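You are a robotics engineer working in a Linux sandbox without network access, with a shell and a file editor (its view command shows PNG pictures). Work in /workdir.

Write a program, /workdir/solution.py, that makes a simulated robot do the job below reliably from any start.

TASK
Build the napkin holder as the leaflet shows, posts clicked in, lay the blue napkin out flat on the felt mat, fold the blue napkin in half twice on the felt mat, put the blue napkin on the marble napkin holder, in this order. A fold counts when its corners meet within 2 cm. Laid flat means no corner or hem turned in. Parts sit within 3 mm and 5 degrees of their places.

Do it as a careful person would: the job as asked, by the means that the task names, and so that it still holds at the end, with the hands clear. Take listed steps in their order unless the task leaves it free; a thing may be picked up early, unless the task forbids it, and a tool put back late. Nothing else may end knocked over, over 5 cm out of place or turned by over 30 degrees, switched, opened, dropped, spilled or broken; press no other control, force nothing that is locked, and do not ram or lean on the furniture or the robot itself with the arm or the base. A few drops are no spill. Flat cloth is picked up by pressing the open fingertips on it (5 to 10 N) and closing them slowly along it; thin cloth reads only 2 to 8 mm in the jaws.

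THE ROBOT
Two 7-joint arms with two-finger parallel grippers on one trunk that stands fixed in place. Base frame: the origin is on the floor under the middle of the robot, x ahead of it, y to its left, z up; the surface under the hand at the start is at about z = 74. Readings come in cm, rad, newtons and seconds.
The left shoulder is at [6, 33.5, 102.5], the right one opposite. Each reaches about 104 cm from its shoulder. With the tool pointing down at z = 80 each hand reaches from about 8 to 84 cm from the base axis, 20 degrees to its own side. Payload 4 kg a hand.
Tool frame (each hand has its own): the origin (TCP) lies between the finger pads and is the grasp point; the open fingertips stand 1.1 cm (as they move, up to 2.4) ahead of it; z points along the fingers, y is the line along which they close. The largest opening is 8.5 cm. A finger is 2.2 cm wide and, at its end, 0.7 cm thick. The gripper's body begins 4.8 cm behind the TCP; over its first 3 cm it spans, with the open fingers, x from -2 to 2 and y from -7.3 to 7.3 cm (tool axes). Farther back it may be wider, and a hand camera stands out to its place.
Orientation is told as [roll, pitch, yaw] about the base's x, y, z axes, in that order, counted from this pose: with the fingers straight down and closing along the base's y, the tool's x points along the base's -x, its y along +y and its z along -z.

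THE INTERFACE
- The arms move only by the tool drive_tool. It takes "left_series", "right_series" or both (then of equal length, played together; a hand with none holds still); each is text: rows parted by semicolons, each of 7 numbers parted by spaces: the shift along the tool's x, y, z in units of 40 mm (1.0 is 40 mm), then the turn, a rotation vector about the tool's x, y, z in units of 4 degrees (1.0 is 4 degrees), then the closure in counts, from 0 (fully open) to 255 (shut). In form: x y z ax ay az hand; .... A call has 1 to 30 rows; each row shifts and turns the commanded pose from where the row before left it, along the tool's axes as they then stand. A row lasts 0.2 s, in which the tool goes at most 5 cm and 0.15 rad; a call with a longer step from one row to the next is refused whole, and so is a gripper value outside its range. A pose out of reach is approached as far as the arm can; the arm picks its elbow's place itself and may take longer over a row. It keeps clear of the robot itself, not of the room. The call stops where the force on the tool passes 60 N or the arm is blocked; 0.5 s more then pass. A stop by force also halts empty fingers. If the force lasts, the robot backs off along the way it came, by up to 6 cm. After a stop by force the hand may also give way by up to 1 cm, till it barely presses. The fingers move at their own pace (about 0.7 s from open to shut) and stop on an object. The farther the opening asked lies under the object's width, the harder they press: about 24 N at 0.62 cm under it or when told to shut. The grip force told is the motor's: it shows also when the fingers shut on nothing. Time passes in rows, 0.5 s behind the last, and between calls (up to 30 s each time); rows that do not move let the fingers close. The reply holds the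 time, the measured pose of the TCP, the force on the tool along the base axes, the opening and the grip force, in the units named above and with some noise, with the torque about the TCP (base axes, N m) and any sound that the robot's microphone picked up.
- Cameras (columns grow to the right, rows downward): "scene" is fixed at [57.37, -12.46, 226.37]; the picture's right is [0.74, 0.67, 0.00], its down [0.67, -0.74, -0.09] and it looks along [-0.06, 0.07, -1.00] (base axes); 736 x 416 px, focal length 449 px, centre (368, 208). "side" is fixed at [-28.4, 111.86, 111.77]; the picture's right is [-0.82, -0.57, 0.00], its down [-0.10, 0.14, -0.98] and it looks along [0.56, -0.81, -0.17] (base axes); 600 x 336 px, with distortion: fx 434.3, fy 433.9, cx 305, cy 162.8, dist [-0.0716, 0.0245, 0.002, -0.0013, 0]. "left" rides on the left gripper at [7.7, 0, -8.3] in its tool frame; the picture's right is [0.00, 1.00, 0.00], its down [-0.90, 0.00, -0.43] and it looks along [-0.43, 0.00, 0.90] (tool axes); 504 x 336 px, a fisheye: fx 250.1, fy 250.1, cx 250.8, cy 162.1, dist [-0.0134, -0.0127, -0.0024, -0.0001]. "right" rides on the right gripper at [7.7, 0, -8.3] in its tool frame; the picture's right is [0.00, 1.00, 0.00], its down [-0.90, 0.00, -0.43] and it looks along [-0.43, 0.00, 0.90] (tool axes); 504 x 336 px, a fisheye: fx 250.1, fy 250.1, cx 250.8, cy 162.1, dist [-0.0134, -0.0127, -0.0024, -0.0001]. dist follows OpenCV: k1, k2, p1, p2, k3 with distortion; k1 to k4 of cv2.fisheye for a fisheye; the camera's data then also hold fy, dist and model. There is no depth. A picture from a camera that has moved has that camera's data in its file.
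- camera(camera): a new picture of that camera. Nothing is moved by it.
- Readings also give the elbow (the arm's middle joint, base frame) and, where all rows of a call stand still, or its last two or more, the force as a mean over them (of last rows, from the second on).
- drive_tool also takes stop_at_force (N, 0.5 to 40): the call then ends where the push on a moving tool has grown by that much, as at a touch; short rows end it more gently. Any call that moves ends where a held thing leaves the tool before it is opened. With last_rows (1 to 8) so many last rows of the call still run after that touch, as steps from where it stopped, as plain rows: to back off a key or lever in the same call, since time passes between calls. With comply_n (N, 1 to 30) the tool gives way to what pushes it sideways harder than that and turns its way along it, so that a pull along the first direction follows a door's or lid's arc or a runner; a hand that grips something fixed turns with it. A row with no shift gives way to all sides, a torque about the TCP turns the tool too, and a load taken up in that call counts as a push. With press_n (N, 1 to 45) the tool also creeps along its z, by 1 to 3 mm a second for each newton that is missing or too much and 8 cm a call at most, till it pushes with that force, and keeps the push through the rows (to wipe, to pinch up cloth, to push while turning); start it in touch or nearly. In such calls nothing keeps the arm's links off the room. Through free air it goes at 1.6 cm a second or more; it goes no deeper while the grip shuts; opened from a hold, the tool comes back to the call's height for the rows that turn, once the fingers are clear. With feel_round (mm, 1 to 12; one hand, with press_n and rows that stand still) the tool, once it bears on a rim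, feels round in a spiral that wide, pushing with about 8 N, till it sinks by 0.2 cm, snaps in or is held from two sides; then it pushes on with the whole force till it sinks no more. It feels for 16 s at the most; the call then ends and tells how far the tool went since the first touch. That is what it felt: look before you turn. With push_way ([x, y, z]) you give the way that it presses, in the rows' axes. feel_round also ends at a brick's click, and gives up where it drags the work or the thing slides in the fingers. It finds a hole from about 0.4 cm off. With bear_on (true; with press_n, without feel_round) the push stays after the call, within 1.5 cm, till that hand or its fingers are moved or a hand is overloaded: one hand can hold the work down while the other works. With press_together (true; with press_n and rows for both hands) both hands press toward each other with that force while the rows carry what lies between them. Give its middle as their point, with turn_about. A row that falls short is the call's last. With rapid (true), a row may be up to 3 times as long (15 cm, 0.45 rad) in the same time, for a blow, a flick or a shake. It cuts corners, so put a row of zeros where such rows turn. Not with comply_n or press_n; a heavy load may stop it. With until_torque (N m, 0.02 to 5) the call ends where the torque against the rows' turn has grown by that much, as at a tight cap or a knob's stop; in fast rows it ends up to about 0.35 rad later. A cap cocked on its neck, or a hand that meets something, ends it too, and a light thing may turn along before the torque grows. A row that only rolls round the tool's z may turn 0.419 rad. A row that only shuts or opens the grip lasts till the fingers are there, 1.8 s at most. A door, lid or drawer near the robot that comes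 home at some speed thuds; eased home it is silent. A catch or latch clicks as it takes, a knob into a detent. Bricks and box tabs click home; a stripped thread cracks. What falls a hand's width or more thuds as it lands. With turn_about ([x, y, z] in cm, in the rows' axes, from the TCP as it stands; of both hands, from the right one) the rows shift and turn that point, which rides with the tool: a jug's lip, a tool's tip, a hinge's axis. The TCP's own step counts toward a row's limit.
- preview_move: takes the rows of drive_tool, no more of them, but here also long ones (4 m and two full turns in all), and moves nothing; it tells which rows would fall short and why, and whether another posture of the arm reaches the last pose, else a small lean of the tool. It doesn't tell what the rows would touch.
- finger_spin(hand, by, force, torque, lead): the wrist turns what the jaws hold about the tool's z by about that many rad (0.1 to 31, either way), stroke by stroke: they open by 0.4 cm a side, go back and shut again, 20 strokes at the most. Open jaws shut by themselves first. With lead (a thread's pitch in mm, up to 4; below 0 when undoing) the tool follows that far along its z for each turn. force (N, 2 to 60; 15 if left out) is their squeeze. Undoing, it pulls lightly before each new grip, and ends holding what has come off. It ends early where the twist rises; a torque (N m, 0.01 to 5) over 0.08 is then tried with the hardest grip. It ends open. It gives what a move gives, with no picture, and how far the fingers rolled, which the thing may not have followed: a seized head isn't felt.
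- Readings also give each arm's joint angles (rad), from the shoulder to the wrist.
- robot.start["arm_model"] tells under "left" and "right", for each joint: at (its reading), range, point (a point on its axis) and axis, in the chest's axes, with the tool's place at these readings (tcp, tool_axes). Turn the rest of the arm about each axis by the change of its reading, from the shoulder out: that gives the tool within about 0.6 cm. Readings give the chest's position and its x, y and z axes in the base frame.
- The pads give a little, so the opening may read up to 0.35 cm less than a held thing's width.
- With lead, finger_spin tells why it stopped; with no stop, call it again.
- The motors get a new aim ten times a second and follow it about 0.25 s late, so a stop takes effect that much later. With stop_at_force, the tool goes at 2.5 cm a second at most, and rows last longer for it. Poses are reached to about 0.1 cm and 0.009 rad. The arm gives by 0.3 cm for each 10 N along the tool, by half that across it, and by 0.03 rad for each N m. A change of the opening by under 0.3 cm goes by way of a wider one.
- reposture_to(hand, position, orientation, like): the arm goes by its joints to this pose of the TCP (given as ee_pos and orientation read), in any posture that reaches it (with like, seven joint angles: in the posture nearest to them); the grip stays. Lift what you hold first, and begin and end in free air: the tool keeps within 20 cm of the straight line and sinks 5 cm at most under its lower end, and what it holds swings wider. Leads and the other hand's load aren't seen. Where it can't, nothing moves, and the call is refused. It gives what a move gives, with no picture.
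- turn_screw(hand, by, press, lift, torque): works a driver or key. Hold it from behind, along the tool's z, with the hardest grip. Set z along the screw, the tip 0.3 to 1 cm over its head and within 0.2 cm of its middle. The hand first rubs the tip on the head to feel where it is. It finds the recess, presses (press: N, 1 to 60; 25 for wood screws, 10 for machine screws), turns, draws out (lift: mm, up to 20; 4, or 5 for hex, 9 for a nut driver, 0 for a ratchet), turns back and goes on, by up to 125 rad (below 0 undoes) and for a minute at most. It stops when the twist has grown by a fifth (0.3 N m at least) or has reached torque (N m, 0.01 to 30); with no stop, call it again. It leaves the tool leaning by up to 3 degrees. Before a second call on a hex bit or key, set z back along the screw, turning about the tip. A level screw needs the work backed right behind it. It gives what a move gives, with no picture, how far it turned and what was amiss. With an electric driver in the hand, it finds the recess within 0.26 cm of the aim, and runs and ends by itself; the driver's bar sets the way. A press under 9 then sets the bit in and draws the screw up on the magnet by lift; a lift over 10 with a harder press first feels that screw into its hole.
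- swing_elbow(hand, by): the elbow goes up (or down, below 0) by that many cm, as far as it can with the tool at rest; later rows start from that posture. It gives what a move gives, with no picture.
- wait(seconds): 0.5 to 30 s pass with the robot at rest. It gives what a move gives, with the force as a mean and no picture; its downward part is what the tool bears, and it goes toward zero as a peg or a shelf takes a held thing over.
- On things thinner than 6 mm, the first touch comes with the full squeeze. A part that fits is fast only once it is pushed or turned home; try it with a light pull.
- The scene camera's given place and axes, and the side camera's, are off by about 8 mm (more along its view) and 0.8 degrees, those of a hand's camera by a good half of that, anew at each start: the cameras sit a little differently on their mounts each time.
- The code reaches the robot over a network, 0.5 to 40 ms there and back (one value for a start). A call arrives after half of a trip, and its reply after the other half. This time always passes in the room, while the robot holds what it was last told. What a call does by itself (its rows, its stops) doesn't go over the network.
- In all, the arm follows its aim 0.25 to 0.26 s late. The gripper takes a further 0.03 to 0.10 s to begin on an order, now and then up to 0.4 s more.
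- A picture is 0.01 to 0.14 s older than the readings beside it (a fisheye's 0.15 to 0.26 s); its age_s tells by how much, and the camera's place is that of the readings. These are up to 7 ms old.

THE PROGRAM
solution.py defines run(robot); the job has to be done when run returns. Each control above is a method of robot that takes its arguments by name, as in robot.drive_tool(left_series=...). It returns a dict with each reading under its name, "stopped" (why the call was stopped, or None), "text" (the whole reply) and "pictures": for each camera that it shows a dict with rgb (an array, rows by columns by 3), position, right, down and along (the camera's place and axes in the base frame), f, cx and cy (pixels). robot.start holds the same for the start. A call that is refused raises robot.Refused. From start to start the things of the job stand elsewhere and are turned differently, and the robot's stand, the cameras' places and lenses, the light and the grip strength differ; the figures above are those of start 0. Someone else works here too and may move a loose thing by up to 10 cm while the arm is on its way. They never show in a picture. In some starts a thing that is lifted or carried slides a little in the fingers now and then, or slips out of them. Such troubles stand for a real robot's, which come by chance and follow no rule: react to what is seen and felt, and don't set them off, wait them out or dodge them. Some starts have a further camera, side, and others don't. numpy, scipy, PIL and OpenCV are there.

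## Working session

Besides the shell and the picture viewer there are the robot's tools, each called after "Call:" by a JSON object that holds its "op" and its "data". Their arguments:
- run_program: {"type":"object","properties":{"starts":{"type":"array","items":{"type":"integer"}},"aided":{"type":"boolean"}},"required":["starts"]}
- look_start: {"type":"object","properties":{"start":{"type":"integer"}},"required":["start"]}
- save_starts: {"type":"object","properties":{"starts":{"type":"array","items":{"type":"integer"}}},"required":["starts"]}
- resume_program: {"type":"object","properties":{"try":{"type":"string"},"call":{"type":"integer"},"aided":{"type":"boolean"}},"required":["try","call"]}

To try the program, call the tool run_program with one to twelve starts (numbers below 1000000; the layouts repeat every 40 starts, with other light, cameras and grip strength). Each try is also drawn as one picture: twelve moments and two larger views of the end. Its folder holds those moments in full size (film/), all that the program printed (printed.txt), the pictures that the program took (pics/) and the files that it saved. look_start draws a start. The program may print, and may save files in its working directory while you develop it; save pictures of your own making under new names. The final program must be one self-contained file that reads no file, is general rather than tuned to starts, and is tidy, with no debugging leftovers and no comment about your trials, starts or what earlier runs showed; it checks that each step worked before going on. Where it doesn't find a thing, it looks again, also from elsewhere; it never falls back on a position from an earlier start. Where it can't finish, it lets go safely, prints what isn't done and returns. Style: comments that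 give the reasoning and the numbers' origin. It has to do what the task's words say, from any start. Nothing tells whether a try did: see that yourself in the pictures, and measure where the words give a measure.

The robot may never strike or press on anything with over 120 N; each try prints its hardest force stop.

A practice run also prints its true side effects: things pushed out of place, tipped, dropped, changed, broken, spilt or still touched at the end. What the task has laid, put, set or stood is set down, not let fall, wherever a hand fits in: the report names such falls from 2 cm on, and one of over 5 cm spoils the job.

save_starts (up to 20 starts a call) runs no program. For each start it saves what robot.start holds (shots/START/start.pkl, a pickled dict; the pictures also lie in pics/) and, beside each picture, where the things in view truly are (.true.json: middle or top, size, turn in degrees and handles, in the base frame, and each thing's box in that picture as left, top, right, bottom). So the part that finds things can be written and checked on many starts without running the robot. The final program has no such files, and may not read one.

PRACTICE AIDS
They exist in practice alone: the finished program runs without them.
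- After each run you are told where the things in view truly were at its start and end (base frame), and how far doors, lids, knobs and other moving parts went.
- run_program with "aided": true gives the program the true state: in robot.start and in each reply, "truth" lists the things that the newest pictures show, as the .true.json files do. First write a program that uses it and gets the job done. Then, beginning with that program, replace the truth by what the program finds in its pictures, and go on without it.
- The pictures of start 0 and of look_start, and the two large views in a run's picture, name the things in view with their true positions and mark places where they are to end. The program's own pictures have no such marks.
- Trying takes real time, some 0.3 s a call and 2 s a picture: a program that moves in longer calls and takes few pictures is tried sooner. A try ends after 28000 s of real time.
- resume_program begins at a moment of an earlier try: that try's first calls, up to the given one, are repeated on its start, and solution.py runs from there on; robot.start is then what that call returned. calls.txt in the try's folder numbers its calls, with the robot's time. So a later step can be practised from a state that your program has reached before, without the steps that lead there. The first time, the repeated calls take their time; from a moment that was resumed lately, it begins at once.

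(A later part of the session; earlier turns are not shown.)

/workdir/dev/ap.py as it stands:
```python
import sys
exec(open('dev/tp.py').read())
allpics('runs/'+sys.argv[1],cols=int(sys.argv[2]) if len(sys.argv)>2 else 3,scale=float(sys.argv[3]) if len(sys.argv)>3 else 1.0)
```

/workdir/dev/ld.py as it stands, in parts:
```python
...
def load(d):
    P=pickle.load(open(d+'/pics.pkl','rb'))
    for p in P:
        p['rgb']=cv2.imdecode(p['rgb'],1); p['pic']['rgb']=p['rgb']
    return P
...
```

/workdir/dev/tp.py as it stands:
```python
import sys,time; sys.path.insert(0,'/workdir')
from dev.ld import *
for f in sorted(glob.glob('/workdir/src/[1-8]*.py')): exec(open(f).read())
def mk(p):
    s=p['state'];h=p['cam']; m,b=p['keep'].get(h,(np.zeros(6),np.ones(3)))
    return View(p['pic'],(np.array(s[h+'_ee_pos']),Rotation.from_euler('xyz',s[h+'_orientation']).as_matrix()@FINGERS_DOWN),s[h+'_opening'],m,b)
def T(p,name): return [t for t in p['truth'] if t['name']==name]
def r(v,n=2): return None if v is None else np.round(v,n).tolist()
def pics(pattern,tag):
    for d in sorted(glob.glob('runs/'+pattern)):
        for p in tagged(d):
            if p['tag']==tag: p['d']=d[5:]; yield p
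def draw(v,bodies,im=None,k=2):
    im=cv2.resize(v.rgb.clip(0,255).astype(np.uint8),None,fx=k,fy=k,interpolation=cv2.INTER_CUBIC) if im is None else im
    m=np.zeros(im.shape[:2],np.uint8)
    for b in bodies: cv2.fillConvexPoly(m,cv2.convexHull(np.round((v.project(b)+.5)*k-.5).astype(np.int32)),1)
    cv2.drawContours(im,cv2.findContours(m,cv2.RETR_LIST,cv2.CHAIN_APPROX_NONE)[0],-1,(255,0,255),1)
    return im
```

```bash
cd /workdir; grep -v LOOK runs/067_start3/log.txt | grep -v 'pic#' | cut -c1-300 | sed -n '14,75p'
```

```text
## SHUT 0.26 0.22 T[[43.2, 21.1, 74.8], [43.4, 21.1, 74.8], [43.7, -12.5, 75.9], [43.8, -12.4, 76.0]] 0.42 gaps[0.2, 0.2, 33.5, 33.5, 33.6, 33.6]
15 560.0 (68) drive  | L [44.47, 19.75, 77.94] [26.3, 18.2, -171.1] F[0.3, 0.3, 0.4] o0.26/14 e31,136 q0.1,1.0,-0.6,-1.1 | R [58.18, 19.3, 78.56] [-6.9, -7.2, 90.9] F[-0.7, 0.1, -0.5] o0.22/22 e1,116 q0.8,-0.8,1.2,-2.0 
## DOWN2 15 T[[43.3, 21.4, 74.8], [43.3, 21.0, 74.6], [43.7, 19.1, 76.7], [43.8, 19.2, 76.7]] 0.26 gaps[0.1, 0.4, 2.8, 2.9, 2.9, 3.0]
19 561.8 (77) drive  | L [44.37, 22.63, 78.89] [26.3, 18.3, -171.2] F[0.2, 0.3, -1.2] o2.07/0 e33,137 q0.1,1.1,-0.6,-1.1 
20 562.9 (80) drive  | L [44.47, 22.86, 86.04] [26.2, 18.4, -171.1] F[-0.6, 0.0, 0.1] o2.07/0 e35,141 q-0.0,1.7,-0.4,-1.7 
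21 564.5 (83) drive  | R [60.72, 19.24, 78.55] [-6.9, -7.2, 90.9] F[0.5, 0.0, -0.5] o1.99/0 e-1,114 q0.8,-0.8,1.3,-2.1 
22 565.6 (84) drive  | R [59.93, 18.41, 85.59] [-7.0, -7.2, 90.9] F[-0.7, 0.1, -0.7] o1.99/0 e-1,118 q0.8,-0.8,1.4,-2.1 
23 566.7 (85) drive  | R [58.77, 17.31, 91.93] [-6.8, -7.1, 90.9] F[0.1, -0.3, -0.2] o1.99/0 e-3,122 q0.8,-0.8,1.5,-2.1 
24 570.4 (86) drive  | R [41.22, -34.79, 104.14] [-0.2, 9.7, 180.0] F[-0.3, 0.3, -0.1] o8.54/0 e-34,144 q0.8,0.0,1.1,0.1 
25 571.4 (87) wait {'seconds': 0.5} | L [44.47, 22.74, 86.03] [26.3, 18.3, -171.2] F[-0.6, -0.5, -0.1] o2.07/0 e35,141 q-0.0,1.7,-0.4,-1.7 | R [41.26, -34.72, 104.15] [-0.1, 9.7, 179.9] F[0.1, 0.7, -0.1] o8.54/0 e-34,144 q0.8,0.0,1.1,0.1 
## HOLDER [43.35, -35.01] 0.13 T[[43.5, -35.0, 75.5]]
27 573.3 (90) drive  | L [44.44, 22.7, 88.27] [26.3, 18.3, -171.2] F[-0.1, -1.0, -0.1] o2.07/0 e34,142 q0.1,1.8,-0.5,-1.9 
28 583.1 (95) repos  | L [44.46, 22.68, 88.26] [26.0, 18.0, -171.4] F[-0.7, 1.0, -0.1] o2.07/0 e35,143 q-0.0,-1.3,0.4,1.2 
29 585.8 (96) drive  | L [43.92, 12.31, 94.12] [0.2, 20.3, -180.0] F[-0.1, 0.5, -0.1] o8.52/0 e20,143 q0.9,-0.1,0.6,-0.4 
30 586.8 (96) wait {'seconds': 0.5} | L [43.91, 12.36, 94.14] [0.3, 20.3, -180.0] F[0.0, -1.1, -0.7] o8.52/0 e20,142 q0.9,-0.1,0.6,-0.4 | R [41.25, -34.72, 104.16] [-0.1, 9.7, 179.9] F[0.2, 0.5, -0.1] o8.54/0 e-34,144 q0.8,0.0,1.1,0.1 
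## OUTLINE 0.26 [4.49, 10.5] [18.6, 19.2] 0.00 0.60 [100, 94, 92, 103] T[[43.4, 21.5, 74.6], [43.3, 21.0, 74.6], [43.4, 20.7, 76.2], [43.7, 21.3, 75.5]] 0.26
## FOLDED? 31 [18.6, 19.2] 1.04 0.60 T[[43.4, 21.5, 74.6], [43.3, 21.0, 74.6], [43.4, 20.7, 76.2], [43.7, 21.3, 75.5]] 0.26 gaps[0.5, 1.0, 1.0, 1.0, 1.6, 1.8]
## AT 31
32 590.0 (99) repos  | L [43.94, 12.32, 94.21] [0.0, 20.2, 180.0] F[0.8, 0.3, 0.3] o8.52/0 e27,143 q0.0,0.4,0.6,-0.9 
33 594.9 (102) drive  | L [44.54, 3.51, 83.74] [3.0, -25.1, -1.5] F[0.3, 0.2, 0.5] o3.66/0 e21,137 q-0.5,1.2,0.7,1.3 
34 597.2 (103) drive  | R [56.31, -8.8, 90.95] [0.3, -5.4, -179.9] F[0.6, -0.5, -0.7] o8.54/0 e-13,131 q0.6,-0.5,1.4,-0.1 
35 599.1 (105) drive  | R [53.16, 5.54, 81.84] [1.5, -5.5, 179.9] F[-0.4, 0.6, 0.0] o7.72/0 e-7,125 q0.4,-0.4,1.3,-0.4 
36 600.2 (105) drive  | R [53.03, 5.6, 77.49] [1.3, -5.5, 179.9] F[0.1, -0.1, 1.1] o7.72/0 e-8,123 q0.3,-0.3,1.2,-0.5 
37 601.6 (108) drive {'stop_at_force': 2} | R [53.11, 5.53, 76.28] [1.1, -5.4, 179.9] F[-0.6, -0.5, 1.9] o7.76/1 e-8,123 q0.2,-0.3,1.1,-0.5 stopped in row 4 (right hand): FORCE
38 602.9 (112) drive {'press_n': 5.5, 'bear_on': True} | R [53.1, 5.62, 76.17] [1.0, -5.1, -179.9] F[-0.1, 0.0, 4.8] o7.84/1 e-8,123 q0.2,-0.3,1.1,-0.5 
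39 603.7 (114) drive  | L [44.49, 3.39, 82.65] [3.0, -25.1, -1.4] F[0.3, -0.4, -0.5] o3.66/0 e20,136 q-0.4,1.2,0.7,1.2 
40 604.8 (117) drive  | L [44.49, 3.5, 78.2] [3.0, -25.1, -1.4] F[0.6, 0.7, 0.6] o3.66/0 e17,134 q-0.4,1.4,0.6,1.1 
41 606.1 (120) drive {'stop_at_force': 3} | L [44.49, 3.45, 77.2] [3.1, -25.1, -1.4] F[-0.1, 0.7, 2.1] o3.66/0 e17,133 q-0.3,1.4,0.6,1.0 stopped in row 4 (left hand): FORCE
42 609.0 (129) drive {'press_n': 5} | L [44.65, 5.62, 77.35] [2.6, -25.5, -1.1] F[1.0, -3.3, 4.5] o0.74/2 e17,134 q-0.3,1.5,0.6,0.9 
43 610.1 (132) drive  | L [44.57, 5.82, 77.56] [2.8, -25.1, -1.2] F[0.3, -1.2, 0.0] o0.32/21 e18,134 q-0.3,1.5,0.6,1.0 
## PINCHED {'l': 0.32}
## HELP T[[43.4, 21.5, 74.6], [43.3, 21.0, 74.6], [42.6, 20.0, 75.4], [43.7, 21.4, 75.3]] 0.25 gaps[0.5, 0.8, 0.9, 1.5, 1.8, 1.9]
45 612.3 (142) drive  | L [45.6, 8.91, 82.18] [2.8, -25.1, -1.2] F[0.6, -0.4, -1.0] o0.32/21 e23,137 q-0.4,1.3,0.6,1.2 
46 615.6 (156) drive  | R [53.21, 9.4, 77.22] [1.3, -5.1, 179.9] F[0.6, -1.9, 4.6] o0.26/8 e-6,121 q0.2,-0.3,1.2,-0.6 
## SHUT 0.32 0.26 T[[43.3, 21.7, 74.7], [43.3, 21.1, 74.6], [42.5, 20.1, 75.4], [43.6, 21.5, 75.3]] 0.19 gaps[0.6, 0.7, 0.9, 1.5, 1.8, 1.9]
50 617.0 (164) drive  | L [45.6, 8.91, 82.17] [2.8, -25.1, -1.2] F[-0.1, 0.1, 0.5] o2.54/0 e22,137 q-0.4,1.3,0.6,1.2 
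51 618.5 (169) drive  | L [41.63, 8.96, 89.35] [2.8, -25.1, -1.2] F[-0.2, -1.0, 0.6] o2.54/0 e27,141 q-0.5,1.0,0.7,1.4 
52 619.2 (171) drive  | L [41.74, 8.93, 92.0] [2.8, -25.1, -1.2] F[0.5, -0.5, -0.4] o2.54/0 e28,142 q-0.6,0.9,0.7,1.6 
53 621.3 (177) repos  | L [41.74, 8.88, 92.03] [2.6, -25.0, -1.1] F[0.8, 0.1, 0.6] o2.54/0 e24,143 q-0.0,0.7,0.6,1.8 
54 626.3 (192) drive  | L [38.05, 44.05, 106.16] [0.1, 0.3, -179.8] F[-0.6, -0.1, -0.2] o8.54/0 e33,145 q0.5,-0.0,1.3,0.4 
55 632.9 (219) drive  | R [43.29, -18.32, 84.69] [0.5, -0.2, 172.2] F[0.7, -0.1, -0.1] o0.26/8 e-23,140 q0.3,-0.2,0.7,-0.3 
56 637.5 (244) drive  | R [43.29, -38.55, 79.0] [-14.6, -0.3, 179.1] F[1.0, 0.2, -0.3] o0.26/7 e-42,137 q0.0,-0.4,0.6,0.7 
## DOWN3 56 T[[34.3, -23.7, 75.9], [34.3, -23.7, 75.8], [33.3, -26.5, 76.3], [34.8, -24.3, 76.6]] 0.21 gaps[0.1, 1.0, 1.1, 2.7, 3.0, 3.0]
60 639.8 (255) drive  | R [42.94, -42.59, 84.98] [-15.7, -0.8, -179.0] F[-1.0, 0.0, 0.5] o2.00/0 e-42,139 q0.1,-0.4,0.9,0.7 the right forearm leant on something, up to 46 N / hardest press of base, trunk or arm so far: 36 N / stops so far: 1 / stopped in row 8 (right hand): the arm was blocked
61 640.7 (256) drive  | R [42.82, -42.54, 86.09] [-15.7, -0.9, -179.2] F[-0.6, -0.1, 0.5] o2.00/0 e-41,139 q0.1,-0.3,0.9,0.7 the right forearm leant on something, up to 26 N / hardest press of base, trunk or arm so far: 36 N / stops so far: 2 / stopped in row 2 (right hand): the arm was blocked
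62 642.1 (257) drive  | R [36.4, -35.05, 95.88] [0.0, 20.3, -179.7] F[0.2, 0.5, 0.3] o8.52/0 e-33,144 q-0.0,-0.1,0.6,0.2 hardest press of base, trunk or arm so far: 36 N / stops so far: 2
63 643.1 (257) wait {'seconds': 0.5} | L [38.06, 44.03, 106.17] [0.0, 0.3, 180.0] F[0.0, -0.9, 0.2] o8.54/0 e33,145 q0.5,-0.0,1.3,0.4 | R [36.45, -35.09, 95.86] [-0.2, 20.1, -179.8] F[0.8, -0.4, -0.1] o8.52/0 e-33,144 q-0.0,-0.1,0.6,0.2 hardest press of base, trunk or arm so far: 36 N / stops so far
## PUT [-0.91, 1.55] -2.92
## FOLDED? 64 [18.96, 18.72] 1.02 0.97 T[[34.3, -23.6, 75.9], [34.3, -23.7, 75.8], [33.3, -26.5, 76.3], [34.8, -24.2, 76.6]] 0.26 gaps[0.1, 1.0, 1.1, 2.8, 3.0, 3.1]
## END True
```

```bash
cd /workdir; python dev/ap.py 067_start3 3 1.0; grep 'pic#' runs/067_start3/log.txt | cut -c1-120
```

```text
2 pic#0 left ([[43.2, 21.5, 74.8], [43.4, 21.3, 74.7], [43.3, -15.4, 75.0], [43.3, -15.2, 75.0]], 0.5)
3 pic#1 scene ([[43.2, 21.5, 74.8], [43.4, 21.3, 74.7], [43.3, -15.4, 75.0], [43.3, -15.2, 75.0]], 0.5)
12 pic#2 left ([[43.2, 21.1, 74.8], [43.4, 21.1, 74.8], [43.7, -12.5, 75.9], [43.8, -12.4, 76.0]], 0.42)
13 pic#3 right ([[43.2, 21.1, 74.8], [43.4, 21.1, 74.8], [43.7, -12.5, 75.9], [43.8, -12.4, 76.0]], 0.42)
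14 pic#4 scene ([[43.2, 21.1, 74.8], [43.4, 21.1, 74.8], [43.7, -12.5, 75.9], [43.8, -12.4, 76.0]], 0.42)
16 pic#5 left ([[43.3, 21.4, 74.8], [43.3, 21.0, 74.6], [43.7, 19.1, 76.7], [43.8, 19.2, 76.7]], 0.26)
17 pic#6 right ([[43.3, 21.4, 74.8], [43.3, 21.0, 74.6], [43.7, 19.1, 76.7], [43.8, 19.2, 76.7]], 0.26)
18 pic#7 scene ([[43.3, 21.4, 74.8], [43.3, 21.0, 74.6], [43.7, 19.1, 76.7], [43.8, 19.2, 76.7]], 0.26)
26 pic#8 right ([[43.4, 21.5, 74.6], [43.3, 21.0, 74.6], [43.4, 20.7, 76.2], [43.7, 21.3, 75.5]], 0.26)
31 pic#9 left ([[43.4, 21.5, 74.6], [43.3, 21.0, 74.6], [43.4, 20.7, 76.2], [43.7, 21.3, 75.5]], 0.26)
44 pic#10 scene ([[43.4, 21.5, 74.6], [43.3, 21.0, 74.6], [42.6, 20.0, 75.4], [43.7, 21.4, 75.3]], 0.25)
47 pic#11 left ([[43.3, 21.7, 74.7], [43.3, 21.1, 74.6], [42.5, 20.1, 75.4], [43.6, 21.5, 75.3]], 0.19)
48 pic#12 right ([[43.3, 21.6, 74.7], [43.3, 21.1, 74.6], [42.5, 20.1, 75.4], [43.6, 21.5, 75.3]], 0.19)
49 pic#13 scene ([[43.3, 21.7, 74.7], [43.3, 21.1, 74.6], [42.5, 20.1, 75.4], [43.6, 21.5, 75.3]], 0.19)
57 pic#14 left ([[34.3, -23.7, 75.9], [34.3, -23.7, 75.8], [33.3, -26.6, 76.4], [34.8, -24.3, 76.6]], 0.21)
58 pic#15 right ([[34.3, -23.7, 75.9], [34.3, -23.7, 75.8], [33.3, -26.6, 76.3], [34.8, -24.3, 76.6]], 0.21)
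59 pic#16 scene ([[34.3, -23.7, 75.9], [34.3, -23.7, 75.8], [33.3, -26.5, 76.3], [34.8, -24.3, 76.6]], 0.21)
64 pic#17 right ([[34.3, -23.6, 75.9], [34.3, -23.7, 75.8], [33.3, -26.5, 76.3], [34.8, -24.2, 76.6]], 0.26)
```

View /workdir/tmp/a.png

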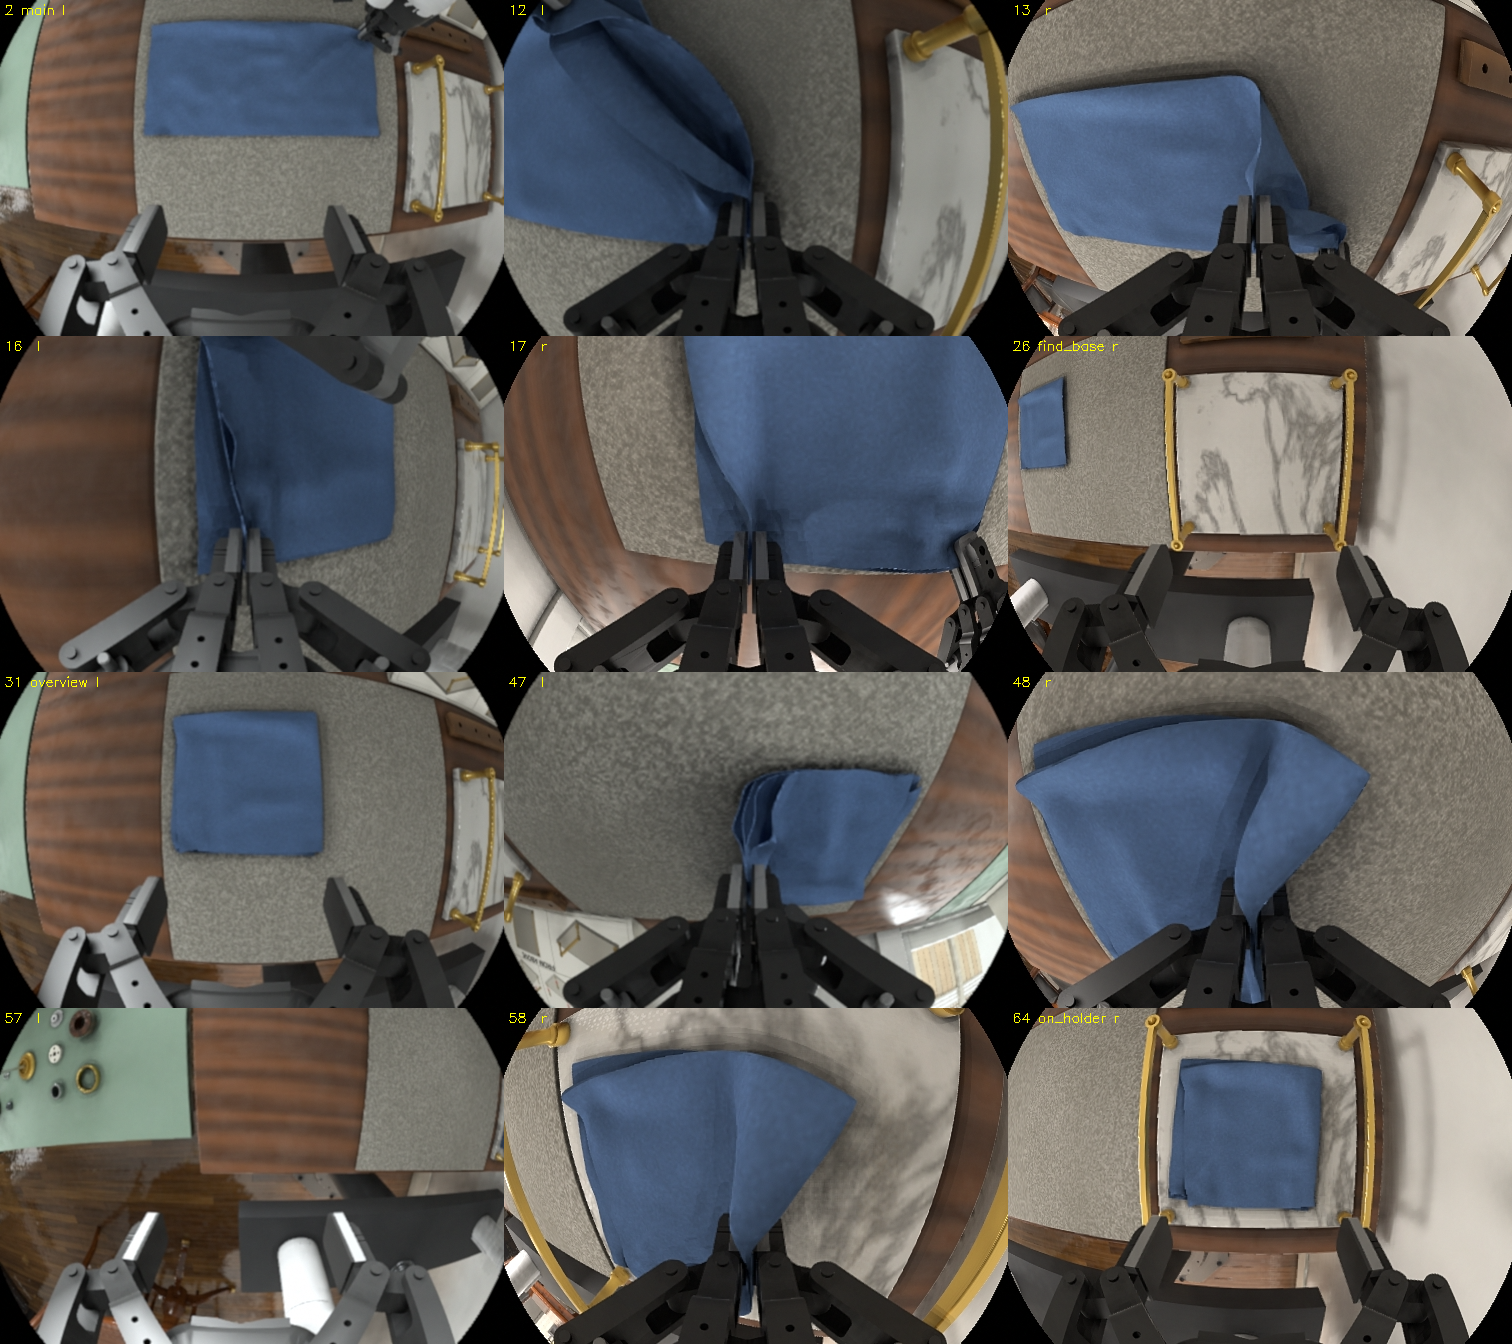

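```bash
cd /workdir; cat dev/tp.py; python - <<'E'
import pickle,cv2,numpy as np
P=pickle.load(open('runs/067_start3/pics.pkl','rb'))
def im(n): return cv2.imdecode([p for p in P if p['n']==n][0]['rgb'],1)[...,::-1]
def crop(n,x,y,w=100,h=80,s=6):
    a=im(n)[y:y+h,x:x+w].astype(np.float32); a=np.clip((a/255)**0.7*300,0,255).astype(np.uint8)
    return cv2.resize(a,None,fx=s,fy=s,interpolation=cv2.INTER_CUBIC)
cv2.imwrite('tmp/a.png',np.vstack([np.hstack([crop(31,150,130),crop(64,140,140)]),np.hstack([crop(47,360,70),crop(58,40,30)])]))
E
```

```text
import sys,time; sys.path.insert(0,'/workdir')
from dev.ld import *
for f in sorted(glob.glob('/workdir/src/[1-8]*.py')): exec(open(f).read())
def mk(p):
    s=p['state'];h=p['cam']; m,b=p['keep'].get(h,(np.zeros(6),np.ones(3)))
    return View(p['pic'],(np.array(s[h+'_ee_pos']),Rotation.from_euler('xyz',s[h+'_orientation']).as_matrix()@FINGERS_DOWN),s[h+'_opening'],m,b)
def T(p,name): return [t for t in p['truth'] if t['name']==name]
def r(v,n=2): return None if v is None else np.round(v,n).tolist()
def pics(pattern,tag):
    for d in sorted(glob.glob('runs/'+pattern)):
        for p in tagged(d):
            if p['tag']==tag: p['d']=d[5:]; yield p
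def draw(v,bodies,im=None,k=2):
    im=cv2.resize(v.rgb.clip(0,255).astype(np.uint8),None,fx=k,fy=k,interpolation=cv2.INTER_CUBIC) if im is None else im
    m=np.zeros(im.shape[:2],np.uint8)
    for b in bodies: cv2.fillConvexPoly(m,cv2.convexHull(np.round((v.project(b)+.5)*k-.5).astype(np.int32)),1)
    cv2.drawContours(im,cv2.findContours(m,cv2.RETR_LIST,cv2.CHAIN_APPROX_NONE)[0],-1,(255,0,255),1)
    return im
```

View /workdir/tmp/a.png

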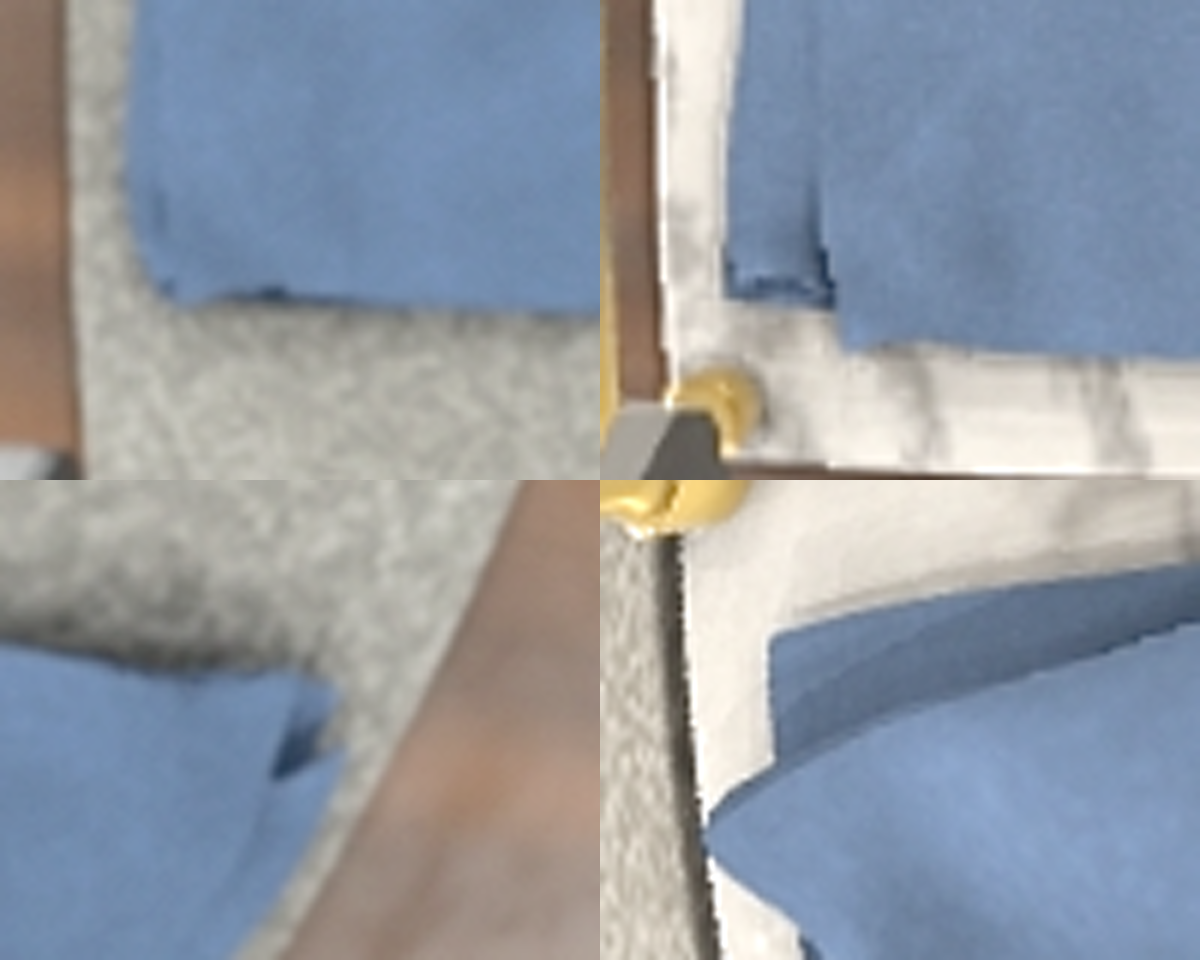

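```bash
cd /workdir; for d in runs/05[0-9]* runs/06[0-4]*; do echo "== $d"; grep '##' $d/log.txt | grep -E 'gaps' | sed -E 's/ [0-9.]+ gaps/ gaps/' | cut -c1-190 | tail -n 9; done 2>/dev/null | tail -n 110; ls tmp/src_064; grep -n "def put_on_holder" -A42 tmp/src_064/70_fold.py | head -80
```

```text
== runs/050_start3
## START T[[43.2, 21.2, 74.7], [43.3, 20.8, 74.6], [43.3, 20.3, 75.5], [43.6, 20.9, 75.0]] gaps[0.4, 0.5, 0.6, 0.8, 1.0, 1.2]
## HELPER T[[43.2, 21.2, 74.7], [43.3, 20.8, 74.6], [43.1, 20.1, 75.3], [43.6, 20.9, 74.9]] gaps[0.4, 0.4, 0.5, 1.0, 1.0, 1.3]
## RAISED T[[43.2, 21.2, 74.7], [43.3, 20.8, 74.6], [43.1, 20.1, 75.3], [43.6, 20.9, 74.9]] gaps[0.4, 0.4, 0.5, 1.0, 1.0, 1.3]
## SHUT 0.08 0.00 T[[43.2, 21.2, 74.7], [43.3, 20.8, 74.6], [43.1, 20.1, 75.3], [43.6, 20.9, 74.9]] gaps[0.4, 0.4, 0.5, 1.0, 1.0, 1.3]
== runs/051_start3
## START T[[43.2, 21.2, 74.7], [43.3, 20.8, 74.6], [43.3, 20.3, 75.5], [43.6, 20.9, 75.0]] gaps[0.4, 0.5, 0.6, 0.8, 1.0, 1.2]
## HELPER T[[43.1, 21.1, 74.7], [43.2, 20.7, 74.6], [42.0, 18.8, 75.1], [43.5, 20.7, 74.9]] gaps[0.4, 0.4, 0.6, 2.3, 2.4, 2.6]
## RAISED T[[43.1, 21.1, 74.7], [43.2, 20.7, 74.6], [42.0, 18.8, 75.2], [43.5, 20.7, 74.9]] gaps[0.4, 0.4, 0.6, 2.3, 2.4, 2.6]
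## SHUT 0.20 0.20 T[[43.1, 21.1, 74.7], [43.3, 20.8, 74.6], [41.9, 18.8, 75.2], [43.5, 20.8, 74.9]] gaps[0.4, 0.4, 0.5, 2.5, 2.6, 2.6]
## CLAMPED T[[43.1, 21.1, 74.7], [43.3, 20.8, 74.6], [41.9, 18.9, 75.2], [43.5, 20.8, 74.9]] gaps[0.4, 0.4, 0.5, 2.4, 2.5, 2.6]
## DRAGGED T[[42.3, 8.4, 74.7], [42.3, 8.3, 74.6], [40.0, 6.5, 75.1], [42.5, 7.9, 75.0]] gaps[0.1, 0.6, 0.6, 2.9, 3.0, 3.0]
## DOWN3 T[[32.5, -24.0, 76.1], [32.7, -24.0, 76.1], [32.1, -27.1, 76.4], [34.0, -23.8, 76.3]] gaps[0.2, 1.3, 1.5, 3.1, 3.2, 3.8]
## PUT 43 0.25 [-1.65, 1.95] [18.47, 19.25] 4.16 0.81 T[[32.5, -24.0, 76.1], [32.7, -24.0, 76.1], [32.1, -27.1, 76.4], [34.0, -23.8, 76.3]] gaps[0.2, 1.3, 1.5, 3.1, 3.2, 3.8]
== runs/052_start3
## START T[[43.2, 21.2, 74.7], [43.3, 20.8, 74.6], [43.3, 20.3, 75.5], [43.6, 20.9, 75.0]] gaps[0.4, 0.5, 0.6, 0.8, 1.0, 1.2]
## CLAMPED T[[43.2, 21.2, 74.7], [43.3, 20.8, 74.6], [43.3, 19.7, 75.3], [43.7, 20.9, 75.0]] gaps[0.4, 0.6, 0.7, 1.3, 1.3, 1.6]
## DRAGGED T[[43.7, 9.8, 74.7], [43.4, 9.6, 74.6], [41.4, 6.7, 75.3], [44.3, 9.1, 75.0]] gaps[0.4, 1.0, 1.1, 3.6, 3.8, 3.9]
## DOWN3 T[[35.7, -21.4, 76.0], [35.8, -21.5, 75.9], [34.6, -25.3, 76.5], [37.0, -21.5, 76.2]] gaps[0.2, 1.2, 1.3, 4.0, 4.1, 4.5]
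## PUT 28 0.26 [-0.09, 2.7] [18.6, 19.89] -5.60 0.93 T[[35.7, -21.4, 76.0], [35.8, -21.5, 75.9], [34.6, -25.2, 76.5], [37.0, -21.5, 76.2]] gaps[0.2, 1.2, 1.3, 3.9, 4.0, 4.4]
== runs/053_start3
## START T[[43.2, 21.2, 74.7], [43.3, 20.8, 74.6], [43.3, 20.3, 75.5], [43.6, 20.9, 75.0]] gaps[0.4, 0.5, 0.6, 0.8, 1.0, 1.2]
## GRAB 1.17 T[[43.1, 21.2, 74.7], [43.2, 20.7, 74.6], [43.1, 20.1, 75.2], [43.5, 21.0, 74.8]] gaps[0.5, 0.5, 0.5, 0.9, 1.1, 1.2] 13
## UP 1.17 T[[43.1, 21.3, 74.7], [43.2, 20.7, 74.6], [42.9, 20.0, 75.2], [43.5, 21.1, 74.9]] gaps[0.5, 0.6, 0.6, 1.0, 1.3, 1.4]
## DRAG 1.17 T[[43.7, 13.6, 74.8], [43.7, 13.5, 74.7], [43.3, 10.8, 75.2], [44.1, 12.2, 74.9]] gaps[0.1, 1.4, 1.5, 1.6, 2.8, 2.9]
== runs/054_start3
## START T[[35.7, -21.4, 76.0], [35.8, -21.5, 75.9], [34.6, -25.2, 76.5], [37.0, -21.5, 76.2]] gaps[0.2, 1.2, 1.3, 3.9, 4.0, 4.4]
## COMBED T[[37.5, -19.4, 75.7], [37.6, -19.5, 75.6], [36.3, -22.6, 76.5], [38.8, -19.6, 75.9]] gaps[0.2, 1.2, 1.3, 3.5, 3.5, 4.0]
## COMBED T[[38.9, -18.0, 74.6], [38.8, -18.2, 74.6], [38.1, -20.2, 76.2], [40.1, -18.3, 74.8]] gaps[0.2, 1.3, 1.3, 2.7, 2.8, 3.1]
## END T[[38.9, -18.0, 74.6], [38.8, -18.2, 74.6], [38.1, -20.2, 76.2], [40.1, -18.3, 74.8]] gaps[0.2, 1.3, 1.3, 2.7, 2.8, 3.1]
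== runs/055_start3
## START T[[43.2, 21.2, 74.7], [43.3, 20.8, 74.6], [43.3, 20.3, 75.5], [43.6, 20.9, 75.0]] gaps[0.4, 0.5, 0.6, 0.8, 1.0, 1.2]
## GRAB 0.34 T[[47.9, 17.2, 76.0], [47.6, 16.7, 74.8], [47.5, 17.1, 79.0], [47.7, 17.0, 76.7]] gaps[0.8, 1.3, 1.9, 2.3, 3.0, 4.2] 13
## UP 0.34 T[[47.9, 17.1, 82.1], [47.6, 16.6, 80.8], [47.5, 17.0, 85.1], [47.7, 17.0, 82.8]] gaps[0.7, 1.4, 2.0, 2.3, 3.0, 4.3]
## HANG 0.34 T[[52.5, 13.3, 101.8], [52.2, 12.8, 100.6], [52.1, 13.2, 104.9], [52.3, 13.2, 102.5]] gaps[0.7, 1.3, 1.9, 2.4, 3.1, 4.3]
## DOWN 0.35 T[[44.4, 20.5, 76.4], [44.1, 20.0, 75.2], [44.0, 20.4, 79.5], [44.2, 20.4, 77.1]] gaps[0.7, 1.3, 1.9, 2.4, 3.1, 4.3]
## OPEN T[[41.9, 22.6, 75.0], [42.4, 21.4, 74.5], [40.9, 23.1, 76.8], [42.1, 22.4, 75.6]] gaps[0.7, 1.4, 1.5, 1.8, 2.1, 3.2]
## END T[[41.9, 22.6, 75.0], [42.4, 21.4, 74.5], [40.9, 23.1, 76.8], [42.1, 22.4, 75.6]] gaps[0.7, 1.4, 1.5, 1.8, 2.1, 3.2]
== runs/056_start3
## START T[[43.2, 21.2, 74.7], [43.3, 20.8, 74.6], [43.3, 20.3, 75.5], [43.6, 20.9, 75.0]] gaps[0.4, 0.5, 0.6, 0.8, 1.0, 1.2]
## LIFTED [-0.2, 0.6, 0.9] T[[43.2, 21.2, 74.7], [43.3, 20.8, 74.6], [43.2, 20.4, 75.4], [43.6, 21.0, 74.9]] gaps[0.4, 0.5, 0.5, 0.9, 0.9, 1.1]
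== runs/057_start3
## START T[[43.2, 21.2, 74.7], [43.3, 20.8, 74.6], [43.3, 20.3, 75.5], [43.6, 20.9, 75.0]] gaps[0.4, 0.5, 0.6, 0.8, 1.0, 1.2]
## STEP 0 [0.3, -7.6, 11.4] T[[43.2, 21.2, 74.7], [43.3, 20.8, 74.6], [43.2, 19.8, 75.3], [43.6, 20.9, 75.0]] gaps[0.4, 0.5, 0.6, 1.2, 1.2, 1.5]
## STEP 1 [0.6, -0.1, 5.5] T[[43.2, 21.2, 74.7], [43.3, 20.8, 74.6], [43.2, 19.8, 75.3], [43.6, 20.9, 75.0]] gaps[0.4, 0.5, 0.6, 1.2, 1.2, 1.5]
## STEP 2 [1.1, 0.6, 3.5] T[[43.2, 21.2, 74.7], [43.2, 20.7, 74.6], [43.2, 19.8, 75.3], [43.6, 20.9, 74.9]] gaps[0.5, 0.5, 0.5, 1.1, 1.2, 1.5]
## GRAB 0.56 [1.3, -3.3, 6.4] T[[43.2, 21.2, 74.7], [43.2, 20.8, 74.6], [43.0, 20.0, 75.3], [43.6, 20.9, 74.9]] gaps[0.4, 0.5, 0.5, 1.1, 1.2, 1.4] 26
## UP 0.26 T[[43.2, 21.2, 74.7], [43.2, 20.7, 74.6], [42.9, 19.4, 75.2], [43.6, 20.8, 74.9]] gaps[0.5, 0.5, 0.6, 1.5, 1.6, 1.9]
## DRAG 0.26 T[[44.4, 14.6, 74.8], [44.4, 14.3, 74.7], [44.0, 10.5, 75.2], [45.3, 12.7, 74.8]] gaps[0.3, 1.8, 2.1, 2.6, 3.9, 4.1]
== runs/058_start3
## START T[[43.2, 21.2, 74.7], [43.3, 20.8, 74.6], [43.3, 20.3, 75.5], [43.6, 20.9, 75.0]] gaps[0.4, 0.5, 0.6, 0.8, 1.0, 1.2]
## GRAB 1.06 T[[43.3, 21.2, 74.7], [43.3, 20.8, 74.6], [43.2, 20.0, 75.4], [43.8, 21.0, 75.0]] gaps[0.4, 0.6, 0.7, 1.1, 1.2, 1.4] 18
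## RAISED T[[43.4, 21.3, 74.6], [43.3, 20.8, 74.6], [43.2, 20.2, 75.3], [43.9, 21.1, 74.9]] gaps[0.5, 0.6, 0.7, 0.9, 1.2, 1.3]
## SHUT 1.07 0.78 T[[43.4, 21.5, 74.6], [43.3, 20.9, 74.6], [43.2, 20.3, 75.3], [43.9, 21.3, 74.9]] gaps[0.6, 0.6, 0.8, 0.9, 1.3, 1.4]
## CLAMP T[[43.4, 21.5, 74.6], [43.3, 20.9, 74.6], [43.2, 20.3, 75.3], [43.9, 21.3, 74.9]] gaps[0.6, 0.6, 0.8, 0.9, 1.3, 1.4]
## FREE T[[43.4, 21.6, 74.6], [43.3, 20.9, 74.6], [43.1, 20.8, 75.3], [43.9, 21.6, 74.9]] gaps[0.6, 0.7, 0.7, 1.0, 1.1, 1.2] 35
## DRAG 0.33 T[[43.8, 13.1, 74.7], [43.7, 12.8, 74.6], [42.9, 10.7, 75.1], [44.4, 12.8, 75.0]] gaps[0.3, 0.7, 0.8, 2.3, 2.6, 2.6]
== runs/059_start3
## START T[[43.2, 21.2, 74.7], [43.3, 20.8, 74.6], [43.3, 20.3, 75.5], [43.6, 20.9, 75.0]] gaps[0.4, 0.5, 0.6, 0.8, 1.0, 1.2]
## GRAB 0.76 T[[43.2, 21.2, 74.7], [43.2, 20.7, 74.6], [43.0, 18.6, 75.1], [43.6, 20.9, 74.9]] gaps[0.5, 0.5, 0.5, 2.2, 2.4, 2.6] 13
## UP 0.15 T[[43.2, 20.7, 74.7], [43.2, 20.3, 74.6], [43.4, 17.7, 75.0], [43.7, 20.5, 74.8]] gaps[0.4, 0.5, 0.6, 2.6, 2.8, 3.0]
## DRAG 0.15 T[[43.9, 11.5, 74.7], [43.9, 11.1, 74.6], [44.0, 8.4, 75.1], [44.3, 11.2, 74.9]] gaps[0.4, 0.5, 0.5, 2.7, 2.8, 3.1]
== runs/060_start3
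## START T[[43.2, 21.2, 74.7], [43.3, 20.8, 74.6], [43.3, 20.3, 75.5], [43.6, 20.9, 75.0]] gaps[0.4, 0.5, 0.6, 0.8, 1.0, 1.2]
## GRAB 0.17 T[[43.6, 21.4, 74.7], [43.5, 20.9, 74.6], [43.4, 20.3, 75.2], [43.9, 21.1, 74.8]] gaps[0.4, 0.5, 0.5, 0.9, 1.0, 1.2] 13
## UP 0.17 T[[43.7, 21.5, 74.7], [43.7, 21.0, 74.6], [43.6, 19.9, 75.2], [44.2, 21.2, 74.9]] gaps[0.5, 0.6, 0.6, 1.3, 1.5, 1.7]
## DRAG 0.17 T[[46.8, 13.9, 74.6], [46.6, 13.4, 74.6], [46.4, 12.1, 75.2], [47.2, 13.5, 74.9]] gaps[0.5, 0.6, 0.7, 1.4, 1.6, 1.9]
== runs/061_start3
## START T[[43.2, 21.2, 74.7], [43.3, 20.8, 74.6], [43.3, 20.3, 75.5], [43.6, 20.9, 75.0]] gaps[0.4, 0.5, 0.6, 0.8, 1.0, 1.2]
## CLAMPED T[[43.9, 21.5, 74.7], [43.9, 21.0, 74.6], [43.5, 20.2, 75.3], [44.3, 21.2, 74.9]] gaps[0.5, 0.5, 0.5, 1.1, 1.3, 1.5]
## DRAGGED T[[46.0, 8.3, 74.6], [45.6, 7.9, 74.6], [44.4, 6.7, 75.2], [46.2, 7.8, 74.9]] gaps[0.6, 0.6, 0.7, 1.8, 2.1, 2.3]
## DRAGGED T[[41.2, -5.3, 74.6], [40.6, -6.2, 74.6], [36.7, -9.9, 74.6], [41.6, -5.5, 74.8]] gaps[0.5, 1.1, 1.2, 5.4, 6.4, 6.6]
## DRAGGED T[[38.7, -20.6, 74.1], [39.7, -21.6, 75.6], [34.3, -20.4, 79.7], [38.8, -20.2, 74.4]] gaps[0.5, 2.1, 2.1, 6.9, 7.0, 7.1]
## DOWN3 T[[42.4, -20.7, 75.5], [41.2, -22.4, 75.7], [36.1, -25.7, 76.2], [42.6, -21.0, 75.9]] gaps[0.5, 2.0, 2.1, 6.1, 8.0, 8.1]
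## PUT 29 0.24 [1.39, 1.79] [19.09, 21.07] -10.62 3.65 T[[41.4, -21.4, 75.6], [40.6, -23.4, 75.7], [36.0, -27.5, 76.2], [41.7, -21.7, 75.9]] gaps[0.5, 2.0, 2.2, 6.2, 8.1, 8.2]
== runs/062_start3
## START T[[43.2, 21.2, 74.7], [43.3, 20.8, 74.6], [43.3, 20.3, 75.5], [43.6, 20.9, 75.0]] gaps[0.4, 0.5, 0.6, 0.8, 1.0, 1.2]
## CLAMPED 0.50 T[[43.0, 21.4, 74.7], [43.1, 21.0, 74.6], [43.2, 19.6, 75.2], [43.4, 21.2, 75.0]] gaps[0.4, 0.5, 0.5, 1.5, 1.6, 1.9]
## DRAGGED T[[42.1, 10.2, 74.8], [42.1, 10.1, 74.7], [40.4, 7.4, 75.3], [41.9, 8.9, 74.9]] gaps[0.1, 1.2, 1.3, 2.2, 3.2, 3.3]
## DRAGGED T[[36.0, -7.4, 74.8], [36.0, -7.4, 74.7], [35.2, -10.6, 74.9], [36.2, -8.7, 74.8]] gaps[0.1, 1.3, 1.3, 2.1, 3.3, 3.3]
## DRAGGED T[[34.5, -20.7, 74.1], [34.7, -20.8, 74.1], [34.1, -21.0, 77.8], [34.9, -21.1, 75.7]] gaps[0.2, 1.6, 1.7, 2.2, 3.7, 3.8]
## DOWN3 T[[34.9, -22.1, 76.1], [35.1, -22.0, 76.1], [34.3, -25.9, 76.3], [35.3, -23.8, 76.0]] gaps[0.2, 1.7, 1.8, 2.3, 3.9, 4.0]
## PUT 29 0.25 [-0.08, 3.15] [18.42, 19.45] -1.69 1.12 T[[34.9, -22.0, 76.1], [35.1, -21.8, 76.0], [34.3, -25.7, 76.3], [35.2, -23.6, 76.0]] gaps[0.3, 1.6, 1.8, 2.3, 3.8, 4.0]
== runs/063_start3
## START T[[34.9, -22.0, 76.1], [35.1, -21.8, 76.0], [34.3, -25.7, 76.3], [35.2, -23.6, 76.0]] gaps[0.3, 1.6, 1.8, 2.3, 3.8, 4.0]
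## GATHERED 1.79 T[[34.8, -22.1, 76.0], [35.0, -21.9, 76.0], [34.4, -25.8, 76.8], [35.1, -23.7, 76.1]] gaps[0.3, 1.6, 1.8, 2.3, 3.8, 4.0]
## SPREAD 4.38 T[[35.1, -21.1, 76.0], [35.4, -20.8, 76.0], [34.7, -23.2, 76.7], [35.4, -22.6, 76.0]] gaps[0.4, 1.2, 1.5, 1.8, 2.2, 2.6]
## UP T[[35.2, -21.1, 76.0], [35.5, -20.9, 76.0], [34.7, -23.2, 76.2], [35.4, -22.6, 76.0]] gaps[0.4, 0.9, 1.5, 1.7, 2.2, 2.4]
## GATHERED 2.40 T[[35.3, -21.0, 76.0], [35.6, -20.8, 76.0], [34.8, -23.2, 76.2], [35.5, -22.5, 75.9]] gaps[0.4, 1.0, 1.5, 1.7, 2.3, 2.5]
## SPREAD 4.41 T[[34.9, -20.6, 75.7], [35.2, -20.4, 75.7], [34.2, -22.7, 76.2], [35.1, -22.1, 75.9]] gaps[0.4, 1.1, 1.5, 1.7, 2.3, 2.6]
## UP T[[34.9, -20.6, 75.7], [35.2, -20.4, 75.7], [34.2, -22.7, 76.2], [35.1, -22.1, 75.9]] gaps[0.4, 1.1, 1.5, 1.7, 2.3, 2.6]
## END T[[34.9, -20.6, 75.7], [35.2, -20.4, 75.7], [34.2, -22.7, 76.2], [35.1, -22.1, 75.9]] gaps[0.4, 1.1, 1.5, 1.7, 2.3, 2.6]
== runs/064_start3
## START T[[43.2, 21.2, 74.7], [43.3, 20.8, 74.6], [43.3, 20.3, 75.5], [43.6, 20.9, 75.0]] gaps[0.4, 0.5, 0.6, 0.8, 1.0, 1.2]
## HELP T[[43.2, 21.2, 74.7], [43.3, 20.8, 74.6], [42.6, 19.4, 75.2], [43.6, 20.9, 74.9]] gaps[0.4, 0.4, 0.5, 1.7, 1.8, 2.0]
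## RAISED [0.6, -0.3, -0.9] T[[43.2, 21.2, 74.7], [43.3, 20.8, 74.6], [42.6, 19.4, 75.3], [43.6, 20.9, 74.9]] gaps[0.4, 0.4, 0.5, 1.7, 1.8, 2.0]
## SHUT 0.33 [0.0, -1.4, 4.5] T[[43.2, 21.3, 74.7], [43.2, 20.8, 74.6], [42.7, 19.6, 75.3], [43.5, 21.1, 74.9]] gaps[0.4, 0.5, 0.5, 1.5, 1.7, 1.9]
## FREE T[[43.1, 21.3, 74.7], [43.2, 20.8, 74.6], [42.7, 19.6, 75.3], [43.5, 21.1, 74.9]] gaps[0.5, 0.5, 0.5, 1.5, 1.7, 1.8] 32
## DRAG 0.28 T[[43.7, 12.7, 74.7], [43.7, 12.5, 74.6], [43.3, 10.5, 75.2], [44.1, 12.4, 75.0]] gaps[0.2, 0.6, 0.6, 2.1, 2.1, 2.3]
10_head.py
20_motion.py
25_cloth_motion.py
30_vision.py
35_parts.py
37_outline.py
40_work.py
50_holder.py
60_spread.py
70_fold.py
128:    def put_on_holder(self, outline):
129-        """Draw the folded napkin by the middle of its back over the near rail and down onto the marble."""
130-        arms, holder, box = self.arms, self.bench.holder, outline.box
131-        back = outline.nearest((outline.end(-1, -1) + outline.end(1, -1)) / 2)
132-        self.bench.park("left")
133-        self.roll_up("right", back, box.left, box.yaw)
134-        note('CLAMPED', arms.opening("right"), gaps_now(1))  # DEV
135-        if not self.holds("right"):
136-            return None
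137-        ahead, left = holder.local(self.fingertips("right"))
138-        stops = np.array([(ahead, left, MAT_Z + 1.3), (ahead * 0.9, left - 2, MAT_Z + 1.3), (0, 27, MAT_Z + 1.3),
139-                          (0, 22, MAT_Z + 1.3), (0, 15, 84.3), (0, 8, 84.3), (0, 2, 82), (0, -1.5, 79), (0, -3.8, MARBLE_Z + 1.2)])
140-        # The napkin swings in behind the hand like a trailer 11 cm long. The hand turns with it, or
141-        # the upper layer, which slides most easily, would be twisted against the others.
142-        goals, place, yaw, first = [], holder.place(ahead, left), box.yaw, left
143-        for left in np.linspace(left, stops[-1, 1], 30)[1:]:
144-            ahead, z = (np.interp(-left, -stops[:, 1], stops[:, k]) for k in (0, 2))
145-            step, place = holder.place(ahead, left) - place, holder.place(ahead, left)
146-            yaw += step @ way(yaw) / V['ell']
147-            lean = np.interp(left, (first - 5, first), (V['lean'], 0)) * DEG
148-            goals.append({"right": tips(at(place, z), tilt(tool(yaw), -left_of(way(yaw)), lean))})
149-        if DETAIL:  # DEV
150-            for a, b in ((0, 10), (10, 17), (17, 23)):  # DEV
151-                self.follow(goals[a:b], 9)  # DEV
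152-                note('DRAGGED', gaps_now(0))  # DEV
153-            goals = goals[23:]  # DEV
154-        if not self.follow(goals, 9, rest=2):
155-            return None
156-        note('DOWN3', gaps_now(1))  # DEV
157-        position, axes = arms.aim["right"]
158-        arms.play({"right": [(position + at(-holder.left * k * 1.5, 0.5 * k), axes, grip_for(1.2 + 3 * k))
159-                             for k in np.linspace(0, 1, 6)[1:]]})
160-        del self.side["right"]
161-        arms.shift("right", -axes[:, 2] * 10, speed=8)
162-        self.bench.rise("right", 92)
163-        view = self.bench.look_at("right", at(holder.middle, MARBLE_Z), 96, holder.yaw, 20 * DEG, 0)
164-        outline = find_napkin([view], holder.middle, 20, MARBLE_Z + 0.5)
165-        note('PUT', self.bench.robot.n, outline.share, holder.local(outline.box.middle), outline.size, outline.box.yaw / DEG, outline.dent, napkin(), fold_gaps())  # DEV
166-        return outline
```

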